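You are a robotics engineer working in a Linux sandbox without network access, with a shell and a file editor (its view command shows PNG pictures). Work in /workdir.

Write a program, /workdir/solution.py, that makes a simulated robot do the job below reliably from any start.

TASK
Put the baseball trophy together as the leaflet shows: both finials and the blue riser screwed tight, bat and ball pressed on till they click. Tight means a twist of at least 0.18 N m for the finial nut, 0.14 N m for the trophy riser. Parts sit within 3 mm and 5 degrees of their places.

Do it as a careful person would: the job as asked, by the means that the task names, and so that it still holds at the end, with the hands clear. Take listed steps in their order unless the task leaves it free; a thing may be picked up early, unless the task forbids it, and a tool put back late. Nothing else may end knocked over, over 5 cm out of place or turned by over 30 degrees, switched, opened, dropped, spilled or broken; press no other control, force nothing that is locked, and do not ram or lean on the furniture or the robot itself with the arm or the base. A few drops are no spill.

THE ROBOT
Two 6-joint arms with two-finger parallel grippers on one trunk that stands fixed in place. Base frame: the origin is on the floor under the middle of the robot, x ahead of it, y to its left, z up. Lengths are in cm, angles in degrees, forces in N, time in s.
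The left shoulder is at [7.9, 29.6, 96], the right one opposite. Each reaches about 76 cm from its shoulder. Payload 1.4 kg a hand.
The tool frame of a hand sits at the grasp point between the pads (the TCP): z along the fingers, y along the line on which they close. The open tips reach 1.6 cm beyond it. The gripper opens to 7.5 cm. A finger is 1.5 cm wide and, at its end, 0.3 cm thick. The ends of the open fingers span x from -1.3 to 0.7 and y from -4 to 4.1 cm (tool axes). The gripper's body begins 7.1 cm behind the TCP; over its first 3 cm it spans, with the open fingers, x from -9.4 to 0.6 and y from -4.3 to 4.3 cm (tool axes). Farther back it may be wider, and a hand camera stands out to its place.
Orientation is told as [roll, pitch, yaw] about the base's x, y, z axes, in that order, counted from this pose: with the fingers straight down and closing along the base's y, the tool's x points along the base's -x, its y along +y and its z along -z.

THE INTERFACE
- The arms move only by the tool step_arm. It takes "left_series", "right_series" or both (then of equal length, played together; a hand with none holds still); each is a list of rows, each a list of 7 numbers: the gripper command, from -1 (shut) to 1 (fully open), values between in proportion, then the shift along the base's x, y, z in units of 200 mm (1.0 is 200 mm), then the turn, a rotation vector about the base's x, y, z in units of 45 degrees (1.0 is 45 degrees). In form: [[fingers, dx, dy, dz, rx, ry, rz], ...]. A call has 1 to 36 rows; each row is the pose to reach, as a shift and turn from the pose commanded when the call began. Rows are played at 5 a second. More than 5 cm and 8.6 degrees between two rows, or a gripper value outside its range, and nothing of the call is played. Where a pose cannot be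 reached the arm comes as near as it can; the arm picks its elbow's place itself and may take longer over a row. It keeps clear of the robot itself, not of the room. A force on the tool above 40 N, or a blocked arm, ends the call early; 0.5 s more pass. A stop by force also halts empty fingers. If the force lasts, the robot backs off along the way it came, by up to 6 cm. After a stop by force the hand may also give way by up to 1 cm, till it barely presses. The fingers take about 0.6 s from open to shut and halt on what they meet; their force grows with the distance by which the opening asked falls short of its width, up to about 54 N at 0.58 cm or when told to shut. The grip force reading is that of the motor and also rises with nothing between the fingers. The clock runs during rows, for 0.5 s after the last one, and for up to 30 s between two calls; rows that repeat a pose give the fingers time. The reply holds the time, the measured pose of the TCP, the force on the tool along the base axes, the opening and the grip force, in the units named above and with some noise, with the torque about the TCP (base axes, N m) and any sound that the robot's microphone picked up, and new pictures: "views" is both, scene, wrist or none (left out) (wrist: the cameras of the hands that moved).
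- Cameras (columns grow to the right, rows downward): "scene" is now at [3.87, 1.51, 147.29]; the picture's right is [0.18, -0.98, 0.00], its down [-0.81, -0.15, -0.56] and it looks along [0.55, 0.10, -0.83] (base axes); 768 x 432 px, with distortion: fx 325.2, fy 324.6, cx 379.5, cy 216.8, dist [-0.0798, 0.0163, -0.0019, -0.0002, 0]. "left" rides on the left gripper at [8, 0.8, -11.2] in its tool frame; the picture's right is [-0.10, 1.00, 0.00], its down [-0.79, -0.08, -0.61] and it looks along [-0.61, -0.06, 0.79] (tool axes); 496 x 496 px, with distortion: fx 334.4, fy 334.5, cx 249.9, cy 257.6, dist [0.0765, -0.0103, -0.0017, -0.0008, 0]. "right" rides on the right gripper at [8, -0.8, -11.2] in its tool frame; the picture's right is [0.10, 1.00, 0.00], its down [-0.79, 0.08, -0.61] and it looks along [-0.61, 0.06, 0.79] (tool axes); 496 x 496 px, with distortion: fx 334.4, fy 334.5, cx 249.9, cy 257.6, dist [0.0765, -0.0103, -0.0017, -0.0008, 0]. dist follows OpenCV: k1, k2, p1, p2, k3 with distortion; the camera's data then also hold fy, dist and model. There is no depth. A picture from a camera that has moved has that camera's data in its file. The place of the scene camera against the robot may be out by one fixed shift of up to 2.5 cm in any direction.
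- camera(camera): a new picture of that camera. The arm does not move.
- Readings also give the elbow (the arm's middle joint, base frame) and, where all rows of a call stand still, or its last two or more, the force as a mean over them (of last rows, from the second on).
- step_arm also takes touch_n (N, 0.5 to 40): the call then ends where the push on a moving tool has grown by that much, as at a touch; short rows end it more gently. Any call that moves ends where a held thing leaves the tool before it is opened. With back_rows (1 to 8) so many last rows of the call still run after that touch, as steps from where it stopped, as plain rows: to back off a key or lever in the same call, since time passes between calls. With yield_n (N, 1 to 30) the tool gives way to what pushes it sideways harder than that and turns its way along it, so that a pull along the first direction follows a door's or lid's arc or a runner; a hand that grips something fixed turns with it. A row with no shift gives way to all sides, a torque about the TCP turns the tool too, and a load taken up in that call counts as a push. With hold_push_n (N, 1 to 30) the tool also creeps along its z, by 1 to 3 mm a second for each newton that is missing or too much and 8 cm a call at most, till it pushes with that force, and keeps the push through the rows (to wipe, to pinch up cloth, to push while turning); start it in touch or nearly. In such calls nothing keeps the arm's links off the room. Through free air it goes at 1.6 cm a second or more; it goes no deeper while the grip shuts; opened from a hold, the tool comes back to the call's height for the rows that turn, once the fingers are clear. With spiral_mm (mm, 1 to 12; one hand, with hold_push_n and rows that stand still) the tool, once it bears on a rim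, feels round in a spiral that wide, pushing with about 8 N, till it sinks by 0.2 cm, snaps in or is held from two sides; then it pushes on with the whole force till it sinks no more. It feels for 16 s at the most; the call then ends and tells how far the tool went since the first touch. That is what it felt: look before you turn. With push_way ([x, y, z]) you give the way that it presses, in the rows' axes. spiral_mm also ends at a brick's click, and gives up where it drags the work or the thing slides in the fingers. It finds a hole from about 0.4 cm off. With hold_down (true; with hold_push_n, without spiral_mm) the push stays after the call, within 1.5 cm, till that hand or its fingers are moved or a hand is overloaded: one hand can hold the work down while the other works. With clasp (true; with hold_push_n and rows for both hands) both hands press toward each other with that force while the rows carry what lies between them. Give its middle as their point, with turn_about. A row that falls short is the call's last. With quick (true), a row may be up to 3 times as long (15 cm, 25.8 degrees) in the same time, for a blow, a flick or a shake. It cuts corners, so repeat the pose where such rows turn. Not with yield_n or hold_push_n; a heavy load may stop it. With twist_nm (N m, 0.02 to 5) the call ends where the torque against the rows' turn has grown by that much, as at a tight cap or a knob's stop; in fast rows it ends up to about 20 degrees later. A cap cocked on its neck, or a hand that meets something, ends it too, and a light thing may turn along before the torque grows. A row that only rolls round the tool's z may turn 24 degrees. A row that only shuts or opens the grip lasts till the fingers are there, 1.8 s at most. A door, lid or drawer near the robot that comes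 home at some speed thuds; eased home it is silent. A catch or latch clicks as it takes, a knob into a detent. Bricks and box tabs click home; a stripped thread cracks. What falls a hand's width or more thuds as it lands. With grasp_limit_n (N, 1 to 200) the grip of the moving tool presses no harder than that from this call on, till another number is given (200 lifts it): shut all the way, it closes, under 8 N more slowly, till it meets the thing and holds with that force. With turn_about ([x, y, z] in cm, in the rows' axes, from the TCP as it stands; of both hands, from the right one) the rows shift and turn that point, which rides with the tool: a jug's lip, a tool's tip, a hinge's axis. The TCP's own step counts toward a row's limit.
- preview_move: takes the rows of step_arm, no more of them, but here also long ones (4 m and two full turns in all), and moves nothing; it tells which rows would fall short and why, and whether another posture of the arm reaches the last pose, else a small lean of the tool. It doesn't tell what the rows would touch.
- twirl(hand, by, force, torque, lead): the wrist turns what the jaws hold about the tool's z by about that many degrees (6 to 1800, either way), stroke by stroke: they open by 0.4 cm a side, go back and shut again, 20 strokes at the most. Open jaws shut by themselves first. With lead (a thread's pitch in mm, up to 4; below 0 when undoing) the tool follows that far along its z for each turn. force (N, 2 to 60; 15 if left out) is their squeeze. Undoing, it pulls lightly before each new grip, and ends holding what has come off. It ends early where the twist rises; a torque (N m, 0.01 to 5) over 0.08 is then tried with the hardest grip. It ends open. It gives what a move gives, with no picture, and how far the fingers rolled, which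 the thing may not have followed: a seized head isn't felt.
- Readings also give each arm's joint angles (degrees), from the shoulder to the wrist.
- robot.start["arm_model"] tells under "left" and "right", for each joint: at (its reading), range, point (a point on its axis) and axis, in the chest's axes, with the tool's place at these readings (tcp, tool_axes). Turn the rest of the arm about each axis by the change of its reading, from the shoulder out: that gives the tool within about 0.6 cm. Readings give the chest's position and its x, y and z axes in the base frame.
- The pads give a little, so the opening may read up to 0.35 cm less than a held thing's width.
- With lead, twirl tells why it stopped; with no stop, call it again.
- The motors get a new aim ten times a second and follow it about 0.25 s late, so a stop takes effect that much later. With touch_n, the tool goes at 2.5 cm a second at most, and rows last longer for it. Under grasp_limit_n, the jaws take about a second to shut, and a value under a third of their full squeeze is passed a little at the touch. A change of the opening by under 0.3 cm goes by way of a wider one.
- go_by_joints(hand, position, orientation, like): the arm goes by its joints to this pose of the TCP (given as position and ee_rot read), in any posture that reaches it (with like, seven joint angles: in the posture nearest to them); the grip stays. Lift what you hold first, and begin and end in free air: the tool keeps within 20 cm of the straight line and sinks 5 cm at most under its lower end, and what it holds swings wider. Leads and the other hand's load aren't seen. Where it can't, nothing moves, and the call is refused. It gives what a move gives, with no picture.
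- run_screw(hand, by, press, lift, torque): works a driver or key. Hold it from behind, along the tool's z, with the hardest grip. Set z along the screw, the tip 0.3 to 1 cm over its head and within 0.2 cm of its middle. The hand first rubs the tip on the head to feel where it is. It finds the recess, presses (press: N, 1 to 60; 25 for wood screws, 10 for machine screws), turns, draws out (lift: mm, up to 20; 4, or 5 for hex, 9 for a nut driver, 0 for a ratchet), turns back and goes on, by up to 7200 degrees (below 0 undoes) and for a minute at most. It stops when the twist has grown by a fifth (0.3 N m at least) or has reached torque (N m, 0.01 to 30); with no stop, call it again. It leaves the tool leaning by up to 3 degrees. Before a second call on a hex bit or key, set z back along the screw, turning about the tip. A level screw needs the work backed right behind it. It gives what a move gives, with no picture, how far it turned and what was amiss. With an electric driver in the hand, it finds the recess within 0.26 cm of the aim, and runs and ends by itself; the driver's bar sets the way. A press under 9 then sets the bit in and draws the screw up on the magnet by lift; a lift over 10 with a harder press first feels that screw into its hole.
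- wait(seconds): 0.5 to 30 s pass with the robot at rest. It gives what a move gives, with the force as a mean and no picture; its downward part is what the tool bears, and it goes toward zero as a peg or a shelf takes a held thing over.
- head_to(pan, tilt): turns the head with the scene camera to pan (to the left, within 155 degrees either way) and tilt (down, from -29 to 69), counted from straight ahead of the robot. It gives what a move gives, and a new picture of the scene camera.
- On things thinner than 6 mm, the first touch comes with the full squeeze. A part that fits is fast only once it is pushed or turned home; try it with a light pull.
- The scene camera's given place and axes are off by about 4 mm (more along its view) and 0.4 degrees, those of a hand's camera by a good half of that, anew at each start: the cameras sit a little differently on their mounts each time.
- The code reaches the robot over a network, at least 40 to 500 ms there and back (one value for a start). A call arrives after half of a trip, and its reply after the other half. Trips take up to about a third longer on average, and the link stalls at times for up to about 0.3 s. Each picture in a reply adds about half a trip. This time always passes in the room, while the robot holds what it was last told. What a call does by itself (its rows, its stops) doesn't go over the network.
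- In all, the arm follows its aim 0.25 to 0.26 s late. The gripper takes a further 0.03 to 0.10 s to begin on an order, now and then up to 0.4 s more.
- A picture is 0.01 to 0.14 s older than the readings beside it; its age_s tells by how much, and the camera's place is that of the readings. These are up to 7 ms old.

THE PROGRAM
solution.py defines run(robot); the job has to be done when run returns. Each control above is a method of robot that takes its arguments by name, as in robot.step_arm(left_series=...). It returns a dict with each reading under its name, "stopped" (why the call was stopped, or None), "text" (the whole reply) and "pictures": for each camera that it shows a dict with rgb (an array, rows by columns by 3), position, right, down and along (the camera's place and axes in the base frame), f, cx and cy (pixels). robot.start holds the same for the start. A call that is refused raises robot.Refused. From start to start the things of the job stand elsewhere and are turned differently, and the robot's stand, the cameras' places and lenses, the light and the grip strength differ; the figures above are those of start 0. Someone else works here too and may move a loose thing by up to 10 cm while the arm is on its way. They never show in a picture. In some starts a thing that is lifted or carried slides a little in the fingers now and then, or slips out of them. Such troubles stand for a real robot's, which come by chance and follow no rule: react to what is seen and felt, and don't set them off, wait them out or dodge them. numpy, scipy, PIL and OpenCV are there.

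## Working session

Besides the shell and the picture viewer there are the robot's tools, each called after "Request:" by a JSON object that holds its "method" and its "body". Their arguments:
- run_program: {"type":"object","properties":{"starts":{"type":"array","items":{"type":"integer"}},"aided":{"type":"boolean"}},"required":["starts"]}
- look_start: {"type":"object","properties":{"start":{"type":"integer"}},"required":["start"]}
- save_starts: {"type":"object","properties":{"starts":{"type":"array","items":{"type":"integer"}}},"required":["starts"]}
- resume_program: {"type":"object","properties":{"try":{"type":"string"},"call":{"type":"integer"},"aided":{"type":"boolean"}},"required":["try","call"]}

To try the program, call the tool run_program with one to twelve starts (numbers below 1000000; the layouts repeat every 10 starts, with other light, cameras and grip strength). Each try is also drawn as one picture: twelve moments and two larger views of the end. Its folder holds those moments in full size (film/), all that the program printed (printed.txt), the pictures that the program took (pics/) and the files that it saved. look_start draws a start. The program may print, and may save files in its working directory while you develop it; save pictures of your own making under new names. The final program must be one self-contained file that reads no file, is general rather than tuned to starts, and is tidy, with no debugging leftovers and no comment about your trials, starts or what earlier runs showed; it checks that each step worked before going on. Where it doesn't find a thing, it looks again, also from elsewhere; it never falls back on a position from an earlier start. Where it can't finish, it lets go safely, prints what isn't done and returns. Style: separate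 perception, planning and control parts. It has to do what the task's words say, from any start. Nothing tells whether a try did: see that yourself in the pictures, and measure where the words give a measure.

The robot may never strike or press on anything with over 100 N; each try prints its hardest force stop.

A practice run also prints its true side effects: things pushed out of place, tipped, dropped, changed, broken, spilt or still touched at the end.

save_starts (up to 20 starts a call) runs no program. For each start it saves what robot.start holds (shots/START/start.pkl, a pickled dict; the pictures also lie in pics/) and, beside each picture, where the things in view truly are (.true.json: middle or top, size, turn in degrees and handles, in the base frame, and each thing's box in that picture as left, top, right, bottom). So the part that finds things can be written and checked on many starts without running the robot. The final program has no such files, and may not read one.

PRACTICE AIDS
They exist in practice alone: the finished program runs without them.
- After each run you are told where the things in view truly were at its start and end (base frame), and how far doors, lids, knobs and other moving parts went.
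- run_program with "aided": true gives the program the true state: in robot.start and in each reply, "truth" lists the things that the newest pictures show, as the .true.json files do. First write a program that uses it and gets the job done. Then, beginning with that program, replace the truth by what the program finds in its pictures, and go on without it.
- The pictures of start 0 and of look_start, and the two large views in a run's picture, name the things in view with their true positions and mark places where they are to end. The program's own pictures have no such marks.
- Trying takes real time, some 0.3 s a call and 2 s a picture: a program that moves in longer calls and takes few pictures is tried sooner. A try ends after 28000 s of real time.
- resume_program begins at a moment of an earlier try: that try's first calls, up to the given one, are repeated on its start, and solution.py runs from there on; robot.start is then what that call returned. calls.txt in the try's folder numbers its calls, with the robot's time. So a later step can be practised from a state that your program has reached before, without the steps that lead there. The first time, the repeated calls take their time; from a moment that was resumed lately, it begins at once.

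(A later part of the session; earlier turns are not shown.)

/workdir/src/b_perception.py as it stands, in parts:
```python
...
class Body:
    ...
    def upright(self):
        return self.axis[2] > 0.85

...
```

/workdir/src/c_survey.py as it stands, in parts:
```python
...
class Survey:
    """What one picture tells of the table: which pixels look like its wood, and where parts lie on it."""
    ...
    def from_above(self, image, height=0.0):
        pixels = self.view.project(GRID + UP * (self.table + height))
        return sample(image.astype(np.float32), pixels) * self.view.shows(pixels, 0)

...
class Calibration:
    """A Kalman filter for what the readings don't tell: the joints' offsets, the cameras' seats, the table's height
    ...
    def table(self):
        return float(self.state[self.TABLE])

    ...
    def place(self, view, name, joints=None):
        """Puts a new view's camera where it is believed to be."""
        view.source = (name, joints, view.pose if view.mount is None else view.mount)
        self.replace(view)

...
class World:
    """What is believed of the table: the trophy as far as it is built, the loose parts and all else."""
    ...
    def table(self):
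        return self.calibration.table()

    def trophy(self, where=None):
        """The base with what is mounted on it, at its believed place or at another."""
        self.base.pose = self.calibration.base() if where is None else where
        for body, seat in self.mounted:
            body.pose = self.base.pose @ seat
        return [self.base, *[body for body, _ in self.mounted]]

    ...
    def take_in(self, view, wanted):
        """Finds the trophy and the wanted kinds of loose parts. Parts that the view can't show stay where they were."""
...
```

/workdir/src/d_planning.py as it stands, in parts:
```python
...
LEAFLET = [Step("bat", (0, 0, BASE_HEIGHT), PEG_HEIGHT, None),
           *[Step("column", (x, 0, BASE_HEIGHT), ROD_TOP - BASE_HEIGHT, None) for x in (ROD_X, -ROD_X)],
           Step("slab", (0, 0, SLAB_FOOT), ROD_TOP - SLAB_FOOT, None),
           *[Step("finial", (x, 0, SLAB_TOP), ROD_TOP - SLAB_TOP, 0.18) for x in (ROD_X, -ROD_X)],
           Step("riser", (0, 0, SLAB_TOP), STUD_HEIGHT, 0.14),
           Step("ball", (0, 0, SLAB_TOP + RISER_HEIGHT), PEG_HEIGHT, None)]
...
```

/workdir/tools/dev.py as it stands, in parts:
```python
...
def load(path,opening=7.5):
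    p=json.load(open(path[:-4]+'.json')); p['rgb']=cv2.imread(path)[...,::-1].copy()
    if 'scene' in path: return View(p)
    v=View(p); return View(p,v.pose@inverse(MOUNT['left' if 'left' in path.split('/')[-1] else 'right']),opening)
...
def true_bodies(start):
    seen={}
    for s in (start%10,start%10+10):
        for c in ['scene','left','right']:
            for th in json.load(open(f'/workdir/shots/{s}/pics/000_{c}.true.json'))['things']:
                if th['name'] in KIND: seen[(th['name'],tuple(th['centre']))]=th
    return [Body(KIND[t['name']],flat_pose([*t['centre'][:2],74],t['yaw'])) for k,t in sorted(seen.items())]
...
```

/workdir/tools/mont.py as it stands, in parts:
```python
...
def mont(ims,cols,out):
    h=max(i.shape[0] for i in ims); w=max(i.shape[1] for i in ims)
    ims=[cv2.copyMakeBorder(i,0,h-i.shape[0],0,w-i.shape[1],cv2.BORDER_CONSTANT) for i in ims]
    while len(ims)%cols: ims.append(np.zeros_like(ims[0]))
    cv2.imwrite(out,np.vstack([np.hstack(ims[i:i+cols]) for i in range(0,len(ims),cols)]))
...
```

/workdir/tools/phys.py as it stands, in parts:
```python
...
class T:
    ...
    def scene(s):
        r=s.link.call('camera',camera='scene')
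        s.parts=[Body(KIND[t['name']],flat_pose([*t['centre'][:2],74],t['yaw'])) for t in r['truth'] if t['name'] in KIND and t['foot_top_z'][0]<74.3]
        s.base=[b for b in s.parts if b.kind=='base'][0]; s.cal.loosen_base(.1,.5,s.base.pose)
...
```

```bash
cd /workdir; cat src/e_control.py
```

```text
# ======================================================================================
# Control: soft joints with friction, moved to true poses
# ======================================================================================

FULL_OPENING = 7.5
MOST_ROWS = 36


class Link:
    """The robot, with its newest readings."""

    def __init__(self, robot):
        self.robot, self.reply, self.heard = robot, robot.start, ""

    def call(self, control, **arguments):
        try:
            self.reply = {**self.reply, **getattr(self.robot, control)(**arguments)}
        except self.robot.Refused as refusal:
            raise Trouble(f"{control} was refused: {refusal}") from refusal
        self.heard += " ".join(line for line in self.reply["text"].splitlines() if "heard" in line)
        return self.reply


class Arm:
    """Moves one hand. A joint only moves once its command leads it by its play, so that lead is sent along."""

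    STIFFNESS = np.radians([80, 80, 80, 10, 10, 10]) * 100

    def __init__(self, link, side, calibration):
        self.link, self.side, self.calibration = link, side, calibration
        self.kinematics = KINEMATICS[side]
        self.lead = np.zeros(6)
        self.way = np.zeros(6)
        self.opening = FULL_OPENING

    @staticmethod
    def play(q):
        """The shoulder's play grows with the load that it bears."""
        return np.array([0.36, 0.72 + 1.15 * abs(np.sin(np.radians(q[1]))), 0.9, 0.88, 0.72, 0.75])

    def reading(self, name):
        return self.link.reply[f"{self.side}_{name}"]

    def read_tool(self):
        rotation = Rotation.from_euler("xyz", self.reading("ee_rot"), degrees=True).as_matrix()
        return pose(self.reading("position"), rotation @ FINGERS_DOWN)

    def read_joints(self):
        q = self.kinematics.joints(self.read_tool())
        return np.delete(self.reading("joint angles"), 2) if q is None else q

    def joints(self):
        return self.read_joints() + self.calibration.offsets(self.side)

    def tool(self):
        return self.kinematics.forward(self.joints())

    def width(self):
        return self.reading("grip_width")

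    def _play(self, commands, still, views, options):
        """Sends joint commands as rows, in as many calls as they need. Tells whether all were played."""
        poses = [self.kinematics.forward(commands[0])]
        for a, b in zip(commands, commands[1:]):
            step = difference(self.kinematics.forward(b), poses[-1])
            size = max(np.linalg.norm(step[:3]) / 4.5, np.linalg.norm(step[3:]) / 8.2)
            count = 1 + int(size / (3 if options.get("quick") else 1))
            poses += [self.kinematics.forward(a + (b - a) * k / count) for k in range(1, count + 1)]
        poses += poses[-1:] * still
        grip = self.opening / FULL_OPENING * 2 - 1
        for first in range(0, len(poses) - 1, MOST_ROWS):
            steps = [difference(p, poses[first]) for p in poses[first + 1:first + 1 + MOST_ROWS]]
            rows = [[grip, *map(float, step[:3] / 20), *map(float, step[3:] / 45)] for step in steps]
            reply = self.link.call("step_arm", **{f"{self.side}_series": rows}, **options,
                                   views=views if first + 1 + MOST_ROWS >= len(poses) else "none")
            if reply["stopped"] or "out of reach" in reply["text"]:
                return False
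        return True

    def follow(self, path, push=None, touching=False, still=1, views="none", **options):
        """Plays true joint angles, one set a row. push lists the force to exert at each. Tells if all were played."""
        began, offsets = self.read_joints(), self.calibration.offsets(self.side)
        commands, before, way = [began + self.lead], began, self.way
        for k, q in enumerate(path):
            goal = q - offsets
            moves = abs(goal - before) > 0.03
            way, before = np.where(moves, np.sign(goal - before), way), np.where(moves, goal, before)
            commands.append(before + way * self.play(q))
            if push is not None:
                commands[-1] = commands[-1] + np.degrees(self.kinematics.jacobian(q)[:3].T @ push[k]) / self.STIFFNESS
        played = self._play(commands, still + (len(path) == 0), views, options)
        self.way = way
        ended = self.read_joints()
        kept = touching | (abs(ended - began) < 0.15) & (np.ptp(commands, axis=0) < 2 * self.play(ended) + 0.5)
        self.lead = np.where(kept & played, commands[-1] - ended, way * self.play(ended))
        return played

    def line(self, goal, pace=1.0, start=None):
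        """Joint angles along the straight line to a pose, pace cm apart."""
        start = self.tool() if start is None else start
        step = difference(goal, start)
        count = 1 + int(max(np.linalg.norm(step[:3]) / pace, np.linalg.norm(step[3:]) / (2.5 * pace)))
        path = [self.kinematics.joints(nudged(start, step * k / count)) for k in range(1, count + 1)]
        if any(q is None for q in path):
            raise Trouble(f"the {self.side} hand cannot reach there")
        return path

    def approach(self, goal, rise=1.5, **options):
        """Comes down to a pose from above with every joint in steady motion, which makes the end repeatable."""
        above = shifted(goal, UP * rise)
        lead_in = self.line(above, 1.5)
        down = np.array([lead_in[-1], *self.line(goal, 0.5, above)])
        travel = down[-1] - down[0]
        way = np.where(abs(travel) > 0.3, np.sign(travel), [1, 1, 1, 1, 1, 1])
        down -= np.linspace(1, 0, len(down))[:, None] * way * np.maximum([0.8, 1.4, 1.4, 1.3, 1.1, 1.1] - abs(travel), 0)
        return self.follow([*lead_in[:-1], down[0], *down], still=2, **options)

    def settle(self, goal, within, rounds=3):
        """Approaches a pose till the hand is within that many cm of it, or nearly twice as many up or down."""
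        for _ in range(rounds):
            self.approach(goal)
            if np.linalg.norm(difference(goal, self.tool())[:3] * [1, 1, 0.55]) < within:
                return

    def feel_in(self, force, spiral):
        """Lowers what the hand holds and feels round in a spiral of so many mm till it sinks."""
        rows = [[self.opening / FULL_OPENING * 2 - 1] + [0.0] * 6] * 3
        self.link.call("step_arm", **{f"{self.side}_series": rows}, hold_push_n=force, spiral_mm=spiral, push_way=[0, 0, -1])
        self.lead, self.way = np.zeros(6), np.zeros(6)

    def set_fingers(self, opening, **options):
        self.opening = float(np.clip(opening, 0, FULL_OPENING))
        self.follow([], touching=True, **options)

    def look(self):
        self.follow([], touching=True, still=0, views="wrist")
        picture = self.link.reply["pictures"][self.side]
        view = View(picture, self.read_tool(), self.width())
        self.calibration.place(view, self.side, self.read_joints())
        return view
```

```bash
cd /workdir; cat src/f_job.py
```

```text
class Hand:
    """The skills of one hand. Each raises Trouble where it doesn't work out."""

    STROKE = 222.0
    STROKE_FORCE = {"finial": 13, "riser": 10}

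    def __init__(self, arm, world, planner):
        self.arm, self.side, self.world, self.planner = arm, arm.side, world, planner
        self.hold, self.grip = None, None
        self.calibrated = False

    # ---- moving and looking

    def points(self):
        points = hand_points(max(self.arm.opening, self.arm.width()))
        return points if self.hold is None else np.vstack([points, Body(self.hold.part.kind, self.grip).corners()[::3]])

    def check_hold(self):
        if self.hold is not None and self.arm.width() < min(0.25, self.hold.grip.width / 2):
            kind, self.hold = self.hold.part.kind, None
            raise Trouble(f"the {kind} slipped out of the fingers")

    def travel(self, goal):
        for _ in range(3):
            played = self.arm.follow(self.planner.route(self.side, self.arm.tool(), goal, self.points()))
            if not played:
                self.arm.follow([], touching=True, still=2)
            self.check_hold()
            if played or np.linalg.norm(difference(goal, self.arm.tool())[:3]) < 2:
                return
        raise Trouble(f"the {self.side} arm was held up on its way")

    def rise(self, height):
        goal = self.planner.over(self.side, self.arm.tool(), height)
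        self.arm.follow(self.arm.line(goal, 1.2))
        self.check_hold()

    def park(self):
        sign = SIDES[self.side]
        goal = pose([22, 52 * sign, 99], hand_rotation(50 * sign, 10))
        if np.linalg.norm(difference(goal, self.arm.tool())[:3]) > 5:
            self.travel(goal)

    def sight(self):
        """Looks at the trophy and at what the hand holds. Returns the tool's pose in the base's frame."""
        self.view = self.arm.look()
        self.check_hold()
        if self.hold is None:
            return self.world.sight(self.view, reach=40 if self.calibrated else 80)
        self.grip = self.world.measure_grip(self.view, self.hold.part, self.grip)
        return self.world.sight(self.view, self.hold.part, self.grip)

    def calibrate(self, turns=(0, 35, -35)):
        """Learns how the hand truly stands, by looking at the trophy from several sides."""
        looks = 0
        for turned in turns:
            tool = self.planner.viewpoint(self.side, self.world.trophy()[0].position + UP * 6, turned)
            if tool is not None:
                self.arm.opening = FULL_OPENING
                self.travel(tool)
                self.sight()
                looks += 1
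        self.calibrated = self.calibrated or looks > 0

    def look_round(self, target, wanted):
        tool = self.planner.viewpoint(self.side, target, 0, (40, 34))
        if tool is not None:
            self.arm.opening = FULL_OPENING
            self.travel(tool)
            self.world.take_in(self.arm.look(), wanted)

    # ---- taking and leaving

    def _aim(self, hold):
        """The pose of the grasp, by a new look at the part."""
        if hold.part is self.world.base:
            return self.arm.tool() @ inverse(self.sight()) @ hold.relative
        self.world.locate(self.arm.look(), hold.part)
        return hold.part.pose @ hold.relative

    def take(self, hold):
        arm, part, grip = self.arm, hold.part, hold.grip
        arm.opening = grip.spread
        self.travel(hover_pose(part.pose @ hold.relative, hold.rise))
        goal = self._aim(hold)
        if np.linalg.norm(difference(hover_pose(goal, hold.rise), arm.tool())[:2]) > 0.8:
            arm.follow(arm.line(hover_pose(goal, hold.rise)))
        arm.approach(shifted(goal, UP * 1.3))
        goal = self._aim(hold)
        arm.settle(goal, 0.17 if grip.width < 1 else 0.3)
        arm.set_fingers(0, grasp_limit_n=grip.force, still=3)
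        if abs(arm.width() - grip.width) > max(0.3, 0.12 * grip.width):
            width = arm.width()
            arm.set_fingers(grip.spread)
            self.rise(hold.rise)
            raise Trouble(f"the fingers shut to {width} cm instead of holding the {part.kind}")
        self.grip = inverse(arm.tool()) @ goal @ inverse(hold.relative)
        self.grip[1, 3] *= not part.upright() or grip is SLAB_END_GRIP

    def pick(self, hold):
        self.take(hold)
        self.hold = hold
        self.world.loose.remove(hold.part)
        self.rise(2.5)

    def let_go(self, opening, rise):
        self.hold = None
        self.arm.set_fingers(opening)
        self.rise(rise)

    def put_down(self, spots):
        hold, part = self.hold, self.hold.part
        self.grip = self.world.measure_grip(self.arm.look(), part, self.grip)
        where = self.planner.landing(hold, self.grip, spots)[1]
        if where is None and part.kind in LYING:
            where = self.planner.landing(hold, self.grip, spots, upright=False)[1]
        if where is None:
            raise Trouble(f"there is no place for the {part.kind}")
        self.travel(shifted(where, UP * 3) @ inverse(self.grip))
        self.grip = self.world.measure_grip(self.arm.look(), part, self.grip)
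        goal = shifted(where, -UP * 0.4) @ inverse(self.grip)
        self.arm.approach(goal, 2.0)
        if self.arm.tool()[2, 3] > goal[2, 3] + 0.45:
            self.arm.follow(self.arm.line(shifted(self.arm.tool(), -UP * 0.6), 0.3), touching=True)
        part.pose = where
        self.let_go(hold.grip.width + 1.8, hold.rise)
        self.world.loose.append(part)

    def slide(self, plan):
        """Drags the base by its peg, or the slab by its end."""
        arm, body = self.arm, plan.hold.part
        self.take(plan.hold)
        began = arm.tool()
        path = arm.line(shifted(began, plan.shift + UP * 0.2), 0.8)
        drag = unit(plan.shift) * (4.5 if body is self.world.base else 1.0)
        arm.follow(path, push=[drag * min(1, (k + 1) / 3) for k in range(len(path))], touching=True)
        arm.follow([arm.joints()], touching=True)
        body.pose = shifted(body.pose, difference(arm.tool(), began)[:3] * [1, 1, 0])
        if body is self.world.base:
            self.world.calibration.loosen_base(1.5, 6, body.pose)
        self.let_go(plan.hold.grip.spread, plan.hold.rise + 1)

    # ---- mounting

    def _miss(self, seen, seat):
        """How far the held part is from its seat: sideways, upward, and in degrees."""
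        now = seen @ self.grip
        off = now[:3, 3] - seat[:3, 3]
        turned = np.linalg.norm(difference(now, seat)[3:]) if self.hold.part.kind == "slab" else angle_between(now[:3, 2], UP)
        return np.linalg.norm(off[:2]), off[2], turned

    def _goal(self, seen, seat, height):
        """The pose of the tool, as the arm reckons, that puts the held part so high over its seat."""
        return self.arm.tool() @ inverse(seen) @ shifted(seat, UP * height) @ inverse(self.grip)

    def _line_up(self, seat, pin):
        """Brings the held part right over its peg or rod. Returns the last sight of the tool."""
        for look in range(7):
            seen = self.sight()
            aside, height, turned = self._miss(seen, seat)
            if aside < 0.09 + 0.025 * look and pin - 0.2 < height < pin + 1.1 and turned < 1.3 + 0.3 * look:
                break
            self.arm.approach(self._goal(seen, seat, pin + (0.6 if height < pin + 1.9 and aside < 0.6 else 1.3)))
        else:
            seen = self.sight()
        return seen

    def _press_on(self, seen, seat, feel):
        """Presses the held part on its peg, harder and harder till it snaps."""
        arm = self.arm
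        arm.link.heard = ""
        goal = self._goal(seen, seat, 0.2)
        if feel:
            arm.feel_in(5, 4)
            goal = shifted(arm.tool(), -UP * 0.4)
        path = arm.line(goal, 0.25)
        arm.follow(path, touching=True)
        snapped = False
        for low, high in ((0, 10), (10, 17), (17, 22), (22, 27), (27, 31)):
            arm.follow(path[-1:] * 3, push=[-UP * force for force in np.linspace(low, high, 4)[1:]], touching=True, still=2)
            snapped = any(sound in arm.link.heard for sound in ("snap", "click"))
            if snapped or arm.link.reply["stopped"]:
                break
        arm.follow(path[-1:] * 3, push=[-UP * high * share for share in (0.6, 0.3, 0.05)], touching=True)
        return snapped or self._miss(self.sight(), seat)[1] < 0.25

    def _slip_on(self, seat, step):
        """Lets the held part find its rod or stud, and lowers it as far as it goes."""
        self.arm.feel_in(6, 6)
        seen = self.sight()
        aside, height, turned = self._miss(seen, seat)
        if step.twist:
            return height < step.pin - 0.25 and aside < 0.3 and turned < 6
        if 0.2 < height < step.pin - 0.8:
            self.arm.follow(self.arm.line(self._goal(seen, seat, -0.4), 0.5), touching=True)
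            aside, height, turned = self._miss(self.sight(), seat)
        return height < 0.6 and aside < 0.5

    def mount(self, step):
        """Puts the held part on its peg, rod or stud and lets it go."""
        hold = self.hold
        self.grip = self.world.measure_grip(self.arm.look(), hold.part, self.grip)
        seat = self.planner.seat_pose(hold, self.grip, step)[1]
        if seat is None:
            raise Trouble(f"the {step.kind} can't be brought to its seat as it is held")
        self.world.calibration.loosen_base(0.2, 0.7)
        self.travel(self.world.calibration.base() @ shifted(seat, UP * (step.pin + 2.6)) @ inverse(self.grip))
        for attempt in range(3):
            seen = self._line_up(seat, step.pin)
            try:
                home = self._press_on(seen, seat, attempt > 0) if step.kind in ("bat", "ball") else self._slip_on(seat, step)
            except Trouble:
                home = False
            if home:
                self.world.mounted.append((hold.part, seat))
                self.let_go(hold.grip.width + 1.6, hold.rise)
                return
            self.check_hold()
            height = (inverse(self.world.calibration.base()) @ self.arm.tool() @ self.grip)[2, 3] - seat[2, 3]
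            self.rise(max(step.pin + 2 - height, 1.5))
        raise Trouble(f"the {step.kind} did not go on")

    def gap_under(self, part):
        self.sight()
        return self.world.gap_under(self.view, part)

    # ---- screwing

    def _upright(self, foot, yaw):
        """The upright hand round a nut whose seat is at foot."""
        return pinch_pose(foot, foot[2] + 0.5, self.arm.kinematics.bearing(foot) + yaw, 0)

    def _circle(self, foot, start, angles, sink=0.0):
        poses = [flat_pose(foot - UP * sink * (k + 1) / len(angles), angle) @ pose(-foot) @ start for k, angle in enumerate(angles)]
        path = [self.arm.kinematics.joints(p) for p in poses]
        if any(q is None for q in path):
            raise Trouble("the nut is out of reach")
        return path

    def _turn_open_hand(self, foot, yaw, last=()):
        goal = self._upright(foot, yaw)
        now = wrapped(heading(self.arm.tool()[:, 1]) - 90 - self.arm.kinematics.bearing(foot))
        first = last[0] if last else 0
        angles = first + (now - yaw - first) * np.linspace(1, 0, 3 + int(abs(now - yaw) / 20))[1:] ** 1.3
        self.arm.follow(self._circle(foot, goal, [*angles, *last]), quick=True)

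    def _find_seat(self, step):
        return apply(self.arm.tool() @ inverse(self.sight()), step.seat)

    def _grip_nut(self, step, force):
        self.arm.set_fingers(0, grasp_limit_n=force, still=0)
        if abs(self.arm.width() - GRIPS[step.kind].width) > 0.45:
            self.arm.set_fingers(0, grasp_limit_n=force, still=2)
        if abs(self.arm.width() - GRIPS[step.kind].width) > 0.45:
            self.let_go(GRIPS[step.kind].width + 1.8, 4.5)
            raise Trouble(f"the fingers missed the {step.kind}")

    def _twist(self):
        return self.arm.reading("moment")[2]

    def _tighten(self, step, foot):
        """Turns the nut slowly in a hard grip. Tells whether it bore the twist that makes it tight, with some to spare."""
        arm, idle = self.arm, []
        self._turn_open_hand(foot, 24, last=(12, 12, 10, 8, 6))
        for angle in (4, 2, 0):
            arm.follow(self._circle(foot, self._upright(foot, 24), [angle]), touching=True)
            idle.append(self._twist())
        self._grip_nut(step, 45)
        start, angle, twists = arm.tool(), 0.0, [0.0, 0.0]
        for _ in range(26):
            angle -= 5 if max(twists[-2:]) < 0.1 and len(twists) > 3 else 2
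            arm.follow(self._circle(foot, start, [angle]), touching=True)
            twists.append(self._twist() - np.mean(idle))
            if np.median(twists[-3:]) > step.twist + 0.11 or angle < -75:
                break
        return np.median(twists[-3:]) > step.twist + 0.04

    def screw(self, step):
        """Runs a nut down stroke by stroke in a light grip, which slips before it can strain the thread, and tightens it."""
        arm, opening = self.arm, GRIPS[step.kind].width + (2.2 if step.kind == "finial" else 1.7)
        arm.opening = opening
        foot = apply(self.world.calibration.base(), step.seat)
        self.travel(shifted(self._upright(foot, 70), UP * 4.6))
        foot = self._find_seat(step)
        arm.approach(shifted(self._upright(foot, 70), UP * 1.5))
        foot = self._find_seat(step)
        arm.approach(self._upright(foot, 70))
        for stroke in range(24):
            self._turn_open_hand(foot, self.STROKE / 2)
            self._grip_nut(step, self.STROKE_FORCE[step.kind])
            path = self._circle(foot, arm.tool(), np.linspace(0, -self.STROKE, 16)[1:], 0.06)
            push = [-UP * 2.5] * len(path) if stroke == 0 else None
            arm.follow(path, push=push, twist_nm=0.15, quick=True)
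            snug = bool(arm.link.reply["stopped"]) or stroke >= 14 and stroke % 3 == 2
            arm.set_fingers(opening, still=0)
            if snug:
                tight = self._tighten(step, foot)
                arm.set_fingers(opening)
                if tight:
                    self.rise(4.6)
                    return
            if stroke % 4 == 3:
                foot = self._find_seat(step)
        self.rise(4.6)
        raise Trouble(f"the {step.kind} does not come tight")


# ======================================================================================
# The job
# ======================================================================================

class Job:
    """Takes stock of the table before each action, and does the next thing that the leaflet needs."""

    TABLE_GUESS = 75.0
    MOST_ACTIONS, MOST_TROUBLES_IN_A_ROW, MOST_SECONDS = 70, 7, 3000

    def __init__(self, robot):
        self.link = Link(robot)
        self.calibration = Calibration(self.TABLE_GUESS)
        self.world = World(self.calibration)
        self.planner = Planner(self.world)
        self.hands = {side: Hand(Arm(self.link, side, self.calibration), self.world, self.planner) for side in SIDES}
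        self.worker, self.station = None, None
        self.done = 0

    def wanted(self):
        return [step.kind for step in LEAFLET[len(self.world.mounted):]]

    def hand(self, side):
        """A hand that is ready for work, with the other out of its way."""
        for other in self.hands.values():
            if other.side != side:
                other.park()
        if not self.hands[side].calibrated:
            self.hands[side].calibrate()
        return self.hands[side]

    def look_from_head(self, pan=0, tilt=55):
        view = View(self.link.call("head_to", pan=pan, tilt=tilt)["pictures"]["scene"])
        self.calibration.place(view, "scene")
        self.world.take_in(view, self.wanted())

    def take_stock(self):
        for hand in self.hands.values():
            hand.park()
        for pan in (0, 25, -25):
            try:
                return self.look_from_head(pan)
            except Trouble as trouble:
                print(trouble)
        raise Trouble("the table could not be made out")

    def loose(self, kind):
        """The loose parts of a kind; if the head sees none, it and the hands look again from elsewhere."""
        def found():
            return [part for part in self.world.loose if part.kind == kind]

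        for pan, tilt in ((20, 62), (-20, 62), (0, 55)):
            if not found():
                self.look_from_head(pan, tilt)
        base = self.world.trophy()[0].position
        for side, shift in itertools.product((self.worker, *(set(SIDES) - {self.worker})), ([8, 0], [4, 14], [4, -14])):
            if not found():
                self.hand(side).look_round(base + [*shift, 0], self.wanted())
        if not found():
            self.world.phantoms.clear()
            raise Trouble(f"no {kind} can be found")
        return found()

    def relay(self, part, keep_off=None):
        plan = self.planner.relay(part, self.worker, keep_off, nearer=keep_off is None)
        if plan is not None:
            hand = self.hand(plan[0].side)
            hand.pick(plan[0])
            hand.put_down(plan[1])
        return plan is not None

    def slide(self, body, shifts):
        """Drags a block, or first clears a part out of its way."""
        plan = self.planner.slide(body, shifts, self.worker)
        if plan is None:
            return False
        if plan.blockers:
            return any(self.relay(part, plan.swept) for part in plan.blockers)
        self.hand(plan.hold.side).slide(plan)
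        return True

    def bring_base(self):
        if self.station is None:
            self.worker, self.station = self.planner.station()
        if not self.planner.can_screw(self.worker):
            base = self.world.trophy()[0]
            if not self.slide(base, [(self.station - base.position) * [1, 1, 0]]):
                self.station = None
                raise Trouble("the base can't be brought within reach")
            return True
        return False

    def bring_nearer(self, parts):
        """Moves one of the parts to where the working hand can take it, or else clears a neighbour away."""
        kinematics = KINEMATICS[self.worker]
        parts = sorted(parts, key=lambda part: kinematics.distance(part.position))
        if any(self.relay(part) for part in parts):
            return
        part = parts[0]
        if part.kind == "slab":
            inward = [KINEMATICS[side].bearing(part.position) + 180 for side in SIDES]
            shifts = [length * direction(yaw + off) for length in (14, 9) for off in (0, 25, -25) for yaw in inward]
            if self.slide(part, shifts):
                return
        neighbours = sorted((other for other in self.world.loose if other is not part),
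                            key=lambda other: np.linalg.norm(other.position - part.position))
        if not any(self.relay(other, part.corners()) for other in neighbours[:2]):
            raise Trouble(f"the {part.kind} can't be taken hold of")

    def act(self):
        """Does one thing toward the next step of the leaflet."""
        step, world = LEAFLET[self.done], self.world
        if len(world.mounted) == self.done:
            self.take_stock()
            if not any(hand.calibrated for hand in self.hands.values()):
                self.hand(min(SIDES, key=lambda side: KINEMATICS[side].distance(world.trophy()[0].position)))
                return
            if self.done == 0 and self.bring_base():
                return
            parts = self.loose(step.kind)
            hold = self.planner.direct_hold(self.worker, parts, step)
            if hold is None:
                return self.bring_nearer(parts)
            hand = self.hand(self.worker)
            hand.pick(hold)
            hand.mount(step)
        hand = self.hand(self.worker)
        if step.twist:
            hand.screw(step)
        gap = hand.gap_under(world.mounted[-1][0])
        if gap is None:
            world.mounted.pop()
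            raise Trouble(f"the {step.kind} is not on its seat")
        print(f"the {step.kind} is on, {gap:.2f} cm from home by the camera")
        self.done += 1

    def make_safe(self):
        """Sets down whatever a hand holds and lifts the hands clear."""
        for hand in self.hands.values():
            try:
                hand.check_hold()
                if hand.hold is not None:
                    hand.put_down(self.planner.spots(hand.hold.part, self.worker))
                elif hand.arm.opening < 1:
                    hand.let_go(hand.arm.width() + 1.8, 4.5)
            except Trouble as trouble:
                print(trouble)

    def run(self):
        troubles = 0
        for _ in range(self.MOST_ACTIONS):
            if self.done == len(LEAFLET) or troubles == self.MOST_TROUBLES_IN_A_ROW or self.link.reply["clock"] > self.MOST_SECONDS:
                break
            try:
                self.act()
                troubles = 0
            except Trouble as trouble:
                print(trouble)
                troubles += 1
                self.make_safe()
        for hand in self.hands.values():
            try:
                hand.park()
            except Trouble as trouble:
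                print(trouble)
        left = [step.kind for step in LEAFLET[self.done:]]
        print(f"not done: {', '.join(left)}" if left else "the trophy is put together")


def run(robot):
    Job(robot).run()
```

```bash
cd /workdir; cat tools/dev.py tools/sv.py tools/build.py tools/mont.py; ls runs/021_start20 runs/021_start20/pics; ls shots/0 shots/0/*
```

```text
import glob,json,sys,pickle,time
sys.path.insert(0,'/workdir/tools')
from mont import mont
for _f in sorted(glob.glob('/workdir/src/[a-f]_*.py')): exec(compile(open(_f).read(),_f,'exec'))
np.set_printoptions(precision=2,suppress=True,linewidth=200)
MOUNT={s:pose([8,.8*g,-11.2],Rotation.from_matrix(np.array([[-.097*g,.995,0],[-.787,-.077*g,-.612],[-.609,-.06*g,.791]]).T).as_matrix()) for s,g in SIDES.items()}
KIND={'trophy base':'base','trophy column':'column','marble slab':'slab','little bat':'bat','finial nut':'finial','trophy riser':'riser','trophy ball':'ball'}
def load(path,opening=7.5):
    p=json.load(open(path[:-4]+'.json')); p['rgb']=cv2.imread(path)[...,::-1].copy()
    if 'scene' in path: return View(p)
    v=View(p); return View(p,v.pose@inverse(MOUNT['left' if 'left' in path.split('/')[-1] else 'right']),opening)
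def pic(run,name,opening=7.5): return load(glob.glob(f'/workdir/runs/{run}*/pics/{name}*.png')[0],opening)
def true_bodies(start):
    seen={}
    for s in (start%10,start%10+10):
        for c in ['scene','left','right']:
            for th in json.load(open(f'/workdir/shots/{s}/pics/000_{c}.true.json'))['things']:
                if th['name'] in KIND: seen[(th['name'],tuple(th['centre']))]=th
    return [Body(KIND[t['name']],flat_pose([*t['centre'][:2],74],t['yaw'])) for k,t in sorted(seen.items())]
def overlay(view,bodies,sc=2,box=None,gamma=.7,screens=(),dots=True):
    im=(255*(view.rgb[...,::-1]/255)**gamma).astype(np.uint8)
    hulls=hand_hulls(view.tool(),view.opening) if view.mount is not None else []
    S=[seen_edges(view,b,[*bodies,*hulls,*screens]) for b in bodies]
    if box=='auto':
        P=np.vstack([s['pixel'] for s in S]); lo=np.maximum(P.min(0)-8,0).astype(int); hi=(P.max(0)+8).astype(int); box=(*lo,*(hi-lo))
    x0,y0,w,h=box or (0,0,*view.size)
    im=cv2.resize(im[y0:y0+h,x0:x0+w],None,fx=sc,fy=sc,interpolation=cv2.INTER_CUBIC)
    for s in S:
        for p,o in zip(s['pixel'],s['outline']):
            q=((p-[x0,y0]+.5)*sc-.5).round().astype(int)
            if sc>=2: cv2.circle(im,tuple(q),1,(0,255,0) if o else (255,255,0),-1)
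            elif 0<=q[1]<im.shape[0] and 0<=q[0]<im.shape[1]: im[q[1],q[0]]=(0,255,0)
    return im if view.mount is None else im[::-1,::-1].copy()
def aim(view,bodies,reach=50,others=(),**kw):
    best=None; p0=view.pose.copy()
    mid=np.mean([b.position for b in bodies],0)+UP*2
    for s in outline_shifts(view,bodies,[*bodies,*others],reach):
        view.pose=p0.copy()
        u=Unknown([view],[1.5,1.5,1.5,4,4,4],origin=view.tool()[:3,3])
        px=view.project(mid); r=view.rays([px,px+s])
        view.pose=pose(p0[:3,3],turn_between(r[1],r[0])@p0[:3,:3]); u.frame=view.pose@inverse(p0)@u.frame
        sup=fit([view],bodies,[u],screens=others,**kw)
        sc=sum(a*b for a,b in sup.values())/max(1,sum(b for a,b in sup.values()))
        if best is None or sc>best[0]: best=(sc,view.pose.copy(),s)
    view.pose=best[1]
    return best[0],difference(view.tool(),p0@inverse(view.mount)),best[2]
exec(open('/workdir/tools/dev.py').read())
NEED={'bat':1,'column':2,'finial':2,'riser':1,'ball':1}
fs=[(s,sorted(glob.glob(f'/workdir/runs/021_start{s}/pics/*scene.png'))[-1]) for s in (20,21,22,23,25,26,27,28)]+[(s,f'/workdir/shots/{s}/pics/000_scene.png') for s in (4,9,24,29)]
if len(sys.argv)>1: fs=[(s,f) for s in (20,21,22,23,25,26,27,28) for f in sorted(glob.glob(f'/workdir/runs/021_start{s}/pics/*scene.png'))[1:3]]+[(s,f'/workdir/shots/{s}/pics/000_scene.png') for s in range(20)]
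ims=[]
for s,f in fs:
    t=time.time(); v=load(f); S=Survey(v,74.); T=true_bodies(s); out=[]; known=[]
    def err(b):
        c=min([x for x in T if x.kind==b.kind],key=lambda x:np.linalg.norm(x.position-b.position)); return np.linalg.norm(c.position-b.position)
    for k in ('base','slab'):
        G=S.blocks(k,known); r=[]
        for sc,b in G:
            sup=fit([v],[b],[Unknown([b],[1.5,1.5,.01,.01,.01,8])],reaches=(6,4,2.5,2),screens=known)[v,b][0]; r.append((sc*sup,b)); out.append(f'{k} {sc:.2f}/{sup:.2f} e{err(b):.1f}')
        if r: known.append(max(r,key=lambda x:x[0])[1])
    P=S.small_parts(known); good=[q for q,b in P if err(b)<4]; bad=[(b.kind,round(q,2),b.position[:2].round()) for q,b in P if err(b)>=4 and q>.2]
    G=Ground(S,known+[b for q,b in P if err(b)<4])
    print(s,f[-14:-10],f'{time.time()-t:.1f}s','; '.join(out),'| good',len(good),np.round(good[-3:],2),'bad',bad)
    im=np.dstack([S.from_above(v.rgb[...,c]) for c in (2,1,0)]); m=im.copy(); m[G.rim>0,1]+=60; m[G.low==0]=(0,0,255); m[G.tall==0]=(255,0,0)
    ims.append(np.clip(np.vstack([m,im])[::-1,::-1],0,255).astype(np.uint8))
mont(ims[:12],6,'/workdir/view/a.png')
import glob,sys
fs=sorted(glob.glob('/workdir/src/[a-z]_*.py'))+['/workdir/'+a for a in sys.argv[1:]]
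s=''.join(open(f).read() for f in fs)
compile(s,'solution.py','exec'); open('/workdir/solution.py','w').write(s); print(len(s.split('\n')),'lines')
import sys,glob,cv2,numpy as np
def mont(ims,cols,out):
    h=max(i.shape[0] for i in ims); w=max(i.shape[1] for i in ims)
    ims=[cv2.copyMakeBorder(i,0,h-i.shape[0],0,w-i.shape[1],cv2.BORDER_CONSTANT) for i in ims]
    while len(ims)%cols: ims.append(np.zeros_like(ims[0]))
    cv2.imwrite(out,np.vstack([np.hstack(ims[i:i+cols]) for i in range(0,len(ims),cols)]))
if __name__=='__main__':
    d=glob.glob(f'/workdir/runs/{sys.argv[1]}*')[0]; cols=int(sys.argv[2]); sc=float(sys.argv[3])
    fs=[f for a in sys.argv[4:] for f in sorted(glob.glob(f'{d}/pics/{a}*.png'))]
    ims=[]
    for f in fs:
        im=cv2.imread(f)
        if 'scene' not in f: im=im[::-1,::-1][90:].copy()
        im=cv2.resize(im,None,fx=sc,fy=sc,interpolation=cv2.INTER_CUBIC if sc>1 else cv2.INTER_AREA)
        cv2.putText(im,f.split('/')[-1][:-4],(3,14),0,.5,(0,255,255),1); ims.append(im)
    mont(ims,cols,'/workdir/view/a.png')
runs/021_start20:
calls.txt
film
film.png
log.pkl
pics
printed.txt
solution.py

runs/021_start20/pics:
000_left.json
000_left.png
000_right.json
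000_right.png
000_scene.json
000_scene.png
010_scene.json
010_scene.png
011_scene.json
011_scene.png
012_scene.json
012_scene.png
shots/0/start.pkl

shots/0:
pics
start.pkl

shots/0/pics:
000_left.json
000_left.png
000_left.true.json
000_right.json
000_right.png
000_right.true.json
000_scene.json
000_scene.png
000_scene.true.json
```

```bash
cd /workdir; cat > tools/ti.py <<'EOF'
exec(open('/workdir/tools/dev.py').read())
fs=[(s,sorted(glob.glob(f'/workdir/runs/021_start{s}/pics/*scene.png'))[-1]) for s in (20,21,22,23,25,26,27,28)]+[(s,f'/workdir/shots/{s}/pics/000_scene.png') for s in (4,9,24,29)]
if len(sys.argv)>1: fs=[(s,f'/workdir/shots/{s}/pics/000_scene.png') for s in range(20)]
ims=[]
for s,f in fs:
    t=time.time(); v=load(f); T=true_bodies(s)
    cal=Calibration(75.); W=World(cal); cal.place(v,'scene')
    wanted=[st.kind for st in LEAFLET]
    try: W.take_in(v,wanted)
    except Trouble as e: print(s,e); continue
    def err(b):
        c=min([x for x in T if x.kind==b.kind],key=lambda x:np.linalg.norm(x.position-b.position)); return np.linalg.norm((c.position-b.position)[:2])
    miss=list(wanted)
    for b in W.loose: miss.remove(b.kind)
    print(s,f'{time.time()-t:.1f}s table {W.table():.1f} base {err(W.trophy()[0]):.1f}',' '.join(f'{b.kind[:3]}{"" if b.upright() else "L"} {err(b):.1f}' for b in W.loose),'MISS' if miss else '',miss or '')
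    S=Survey(v,W.table()); G=W.ground
    im=np.dstack([S.from_above(v.rgb[...,c]) for c in (2,1,0)]); m=im.copy(); m[G.rim>0,1]+=60; m[G.low==0]=(0,0,255); m[G.tall==0]=(255,0,0)
    ims.append(np.clip(np.vstack([m,im])[::-1,::-1],0,255).astype(np.uint8))
mont(ims[:12],6,'/workdir/view/a.png')
EOF
timeout 300 python3 tools/ti.py
```

```text
20 2.0s table 73.9 base 1.8 sla 2.1 bal 1.7 fin 2.0 col 2.0 col 1.8 fin 1.9 ris 2.2 bat 1.9  
21 1.8s table 74.7 base 1.6 sla 1.8 bal 1.7 bat 1.9 fin 1.9 fin 1.9 ris 1.8 col 1.6 col 1.7  
22 1.8s table 73.9 base 2.2 sla 2.4 bal 2.3 ris 2.1 fin 2.2 col 2.5 col 2.2 fin 2.4 bat 2.3  
23 1.6s table 73.5 base 1.7 sla 1.4 bal 1.7 bat 1.6 fin 1.6 ris 1.8 fin 1.5 col 1.5 col 1.7  
25 1.9s table 73.5 base 0.6 sla 0.4 bal 0.8 fin 0.7 ris 1.0 col 0.6 fin 0.8 col 0.8 bat 0.8  
26 1.7s table 73.7 base 1.8 sla 1.9 bal 1.7 ris 1.9 fin 1.9 fin 1.9 col 1.9 bat 1.9 col 1.7  
27 1.8s table 73.4 base 1.2 sla 1.0 bal 1.1 fin 1.0 ris 1.0 col 1.2 col 1.1 bat 1.0 fin 1.0  
28 1.5s table 73.5 base 0.7 sla 0.6 bal 1.0 ris 0.6 col 0.7 col 0.6 bat 0.7 fin 0.9 fin 0.6  
4 the trophy's base is not in sight
9 1.4s table 75.3 base 2.0 sla 0.8 bal 1.6 col 0.4 col 0.8 fin 1.5 ris 1.0 fin 1.2 bat 0.7  
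24 2.2s table 73.8 base 1.8 sla 1.7 col 1.7 ris 1.0 fin 1.4 bat 1.6 fin 1.4 col 1.4 bal 1.7  
29 2.0s table 74.7 base 1.0 bal 1.5 bat 1.7 fin 1.6 col 1.6 ris 1.8 fin 1.6 col 1.6 MISS ['slab']
```

```bash
cd /workdir; python3 -c "
import sys; sys.path.insert(0,'tools')
from mont import *
mont([cv2.imread(f'shots/{s}/pics/000_scene.png') for s in (4,29,9,24)],2,'view/b.png')"
```

```text
(no output)
```

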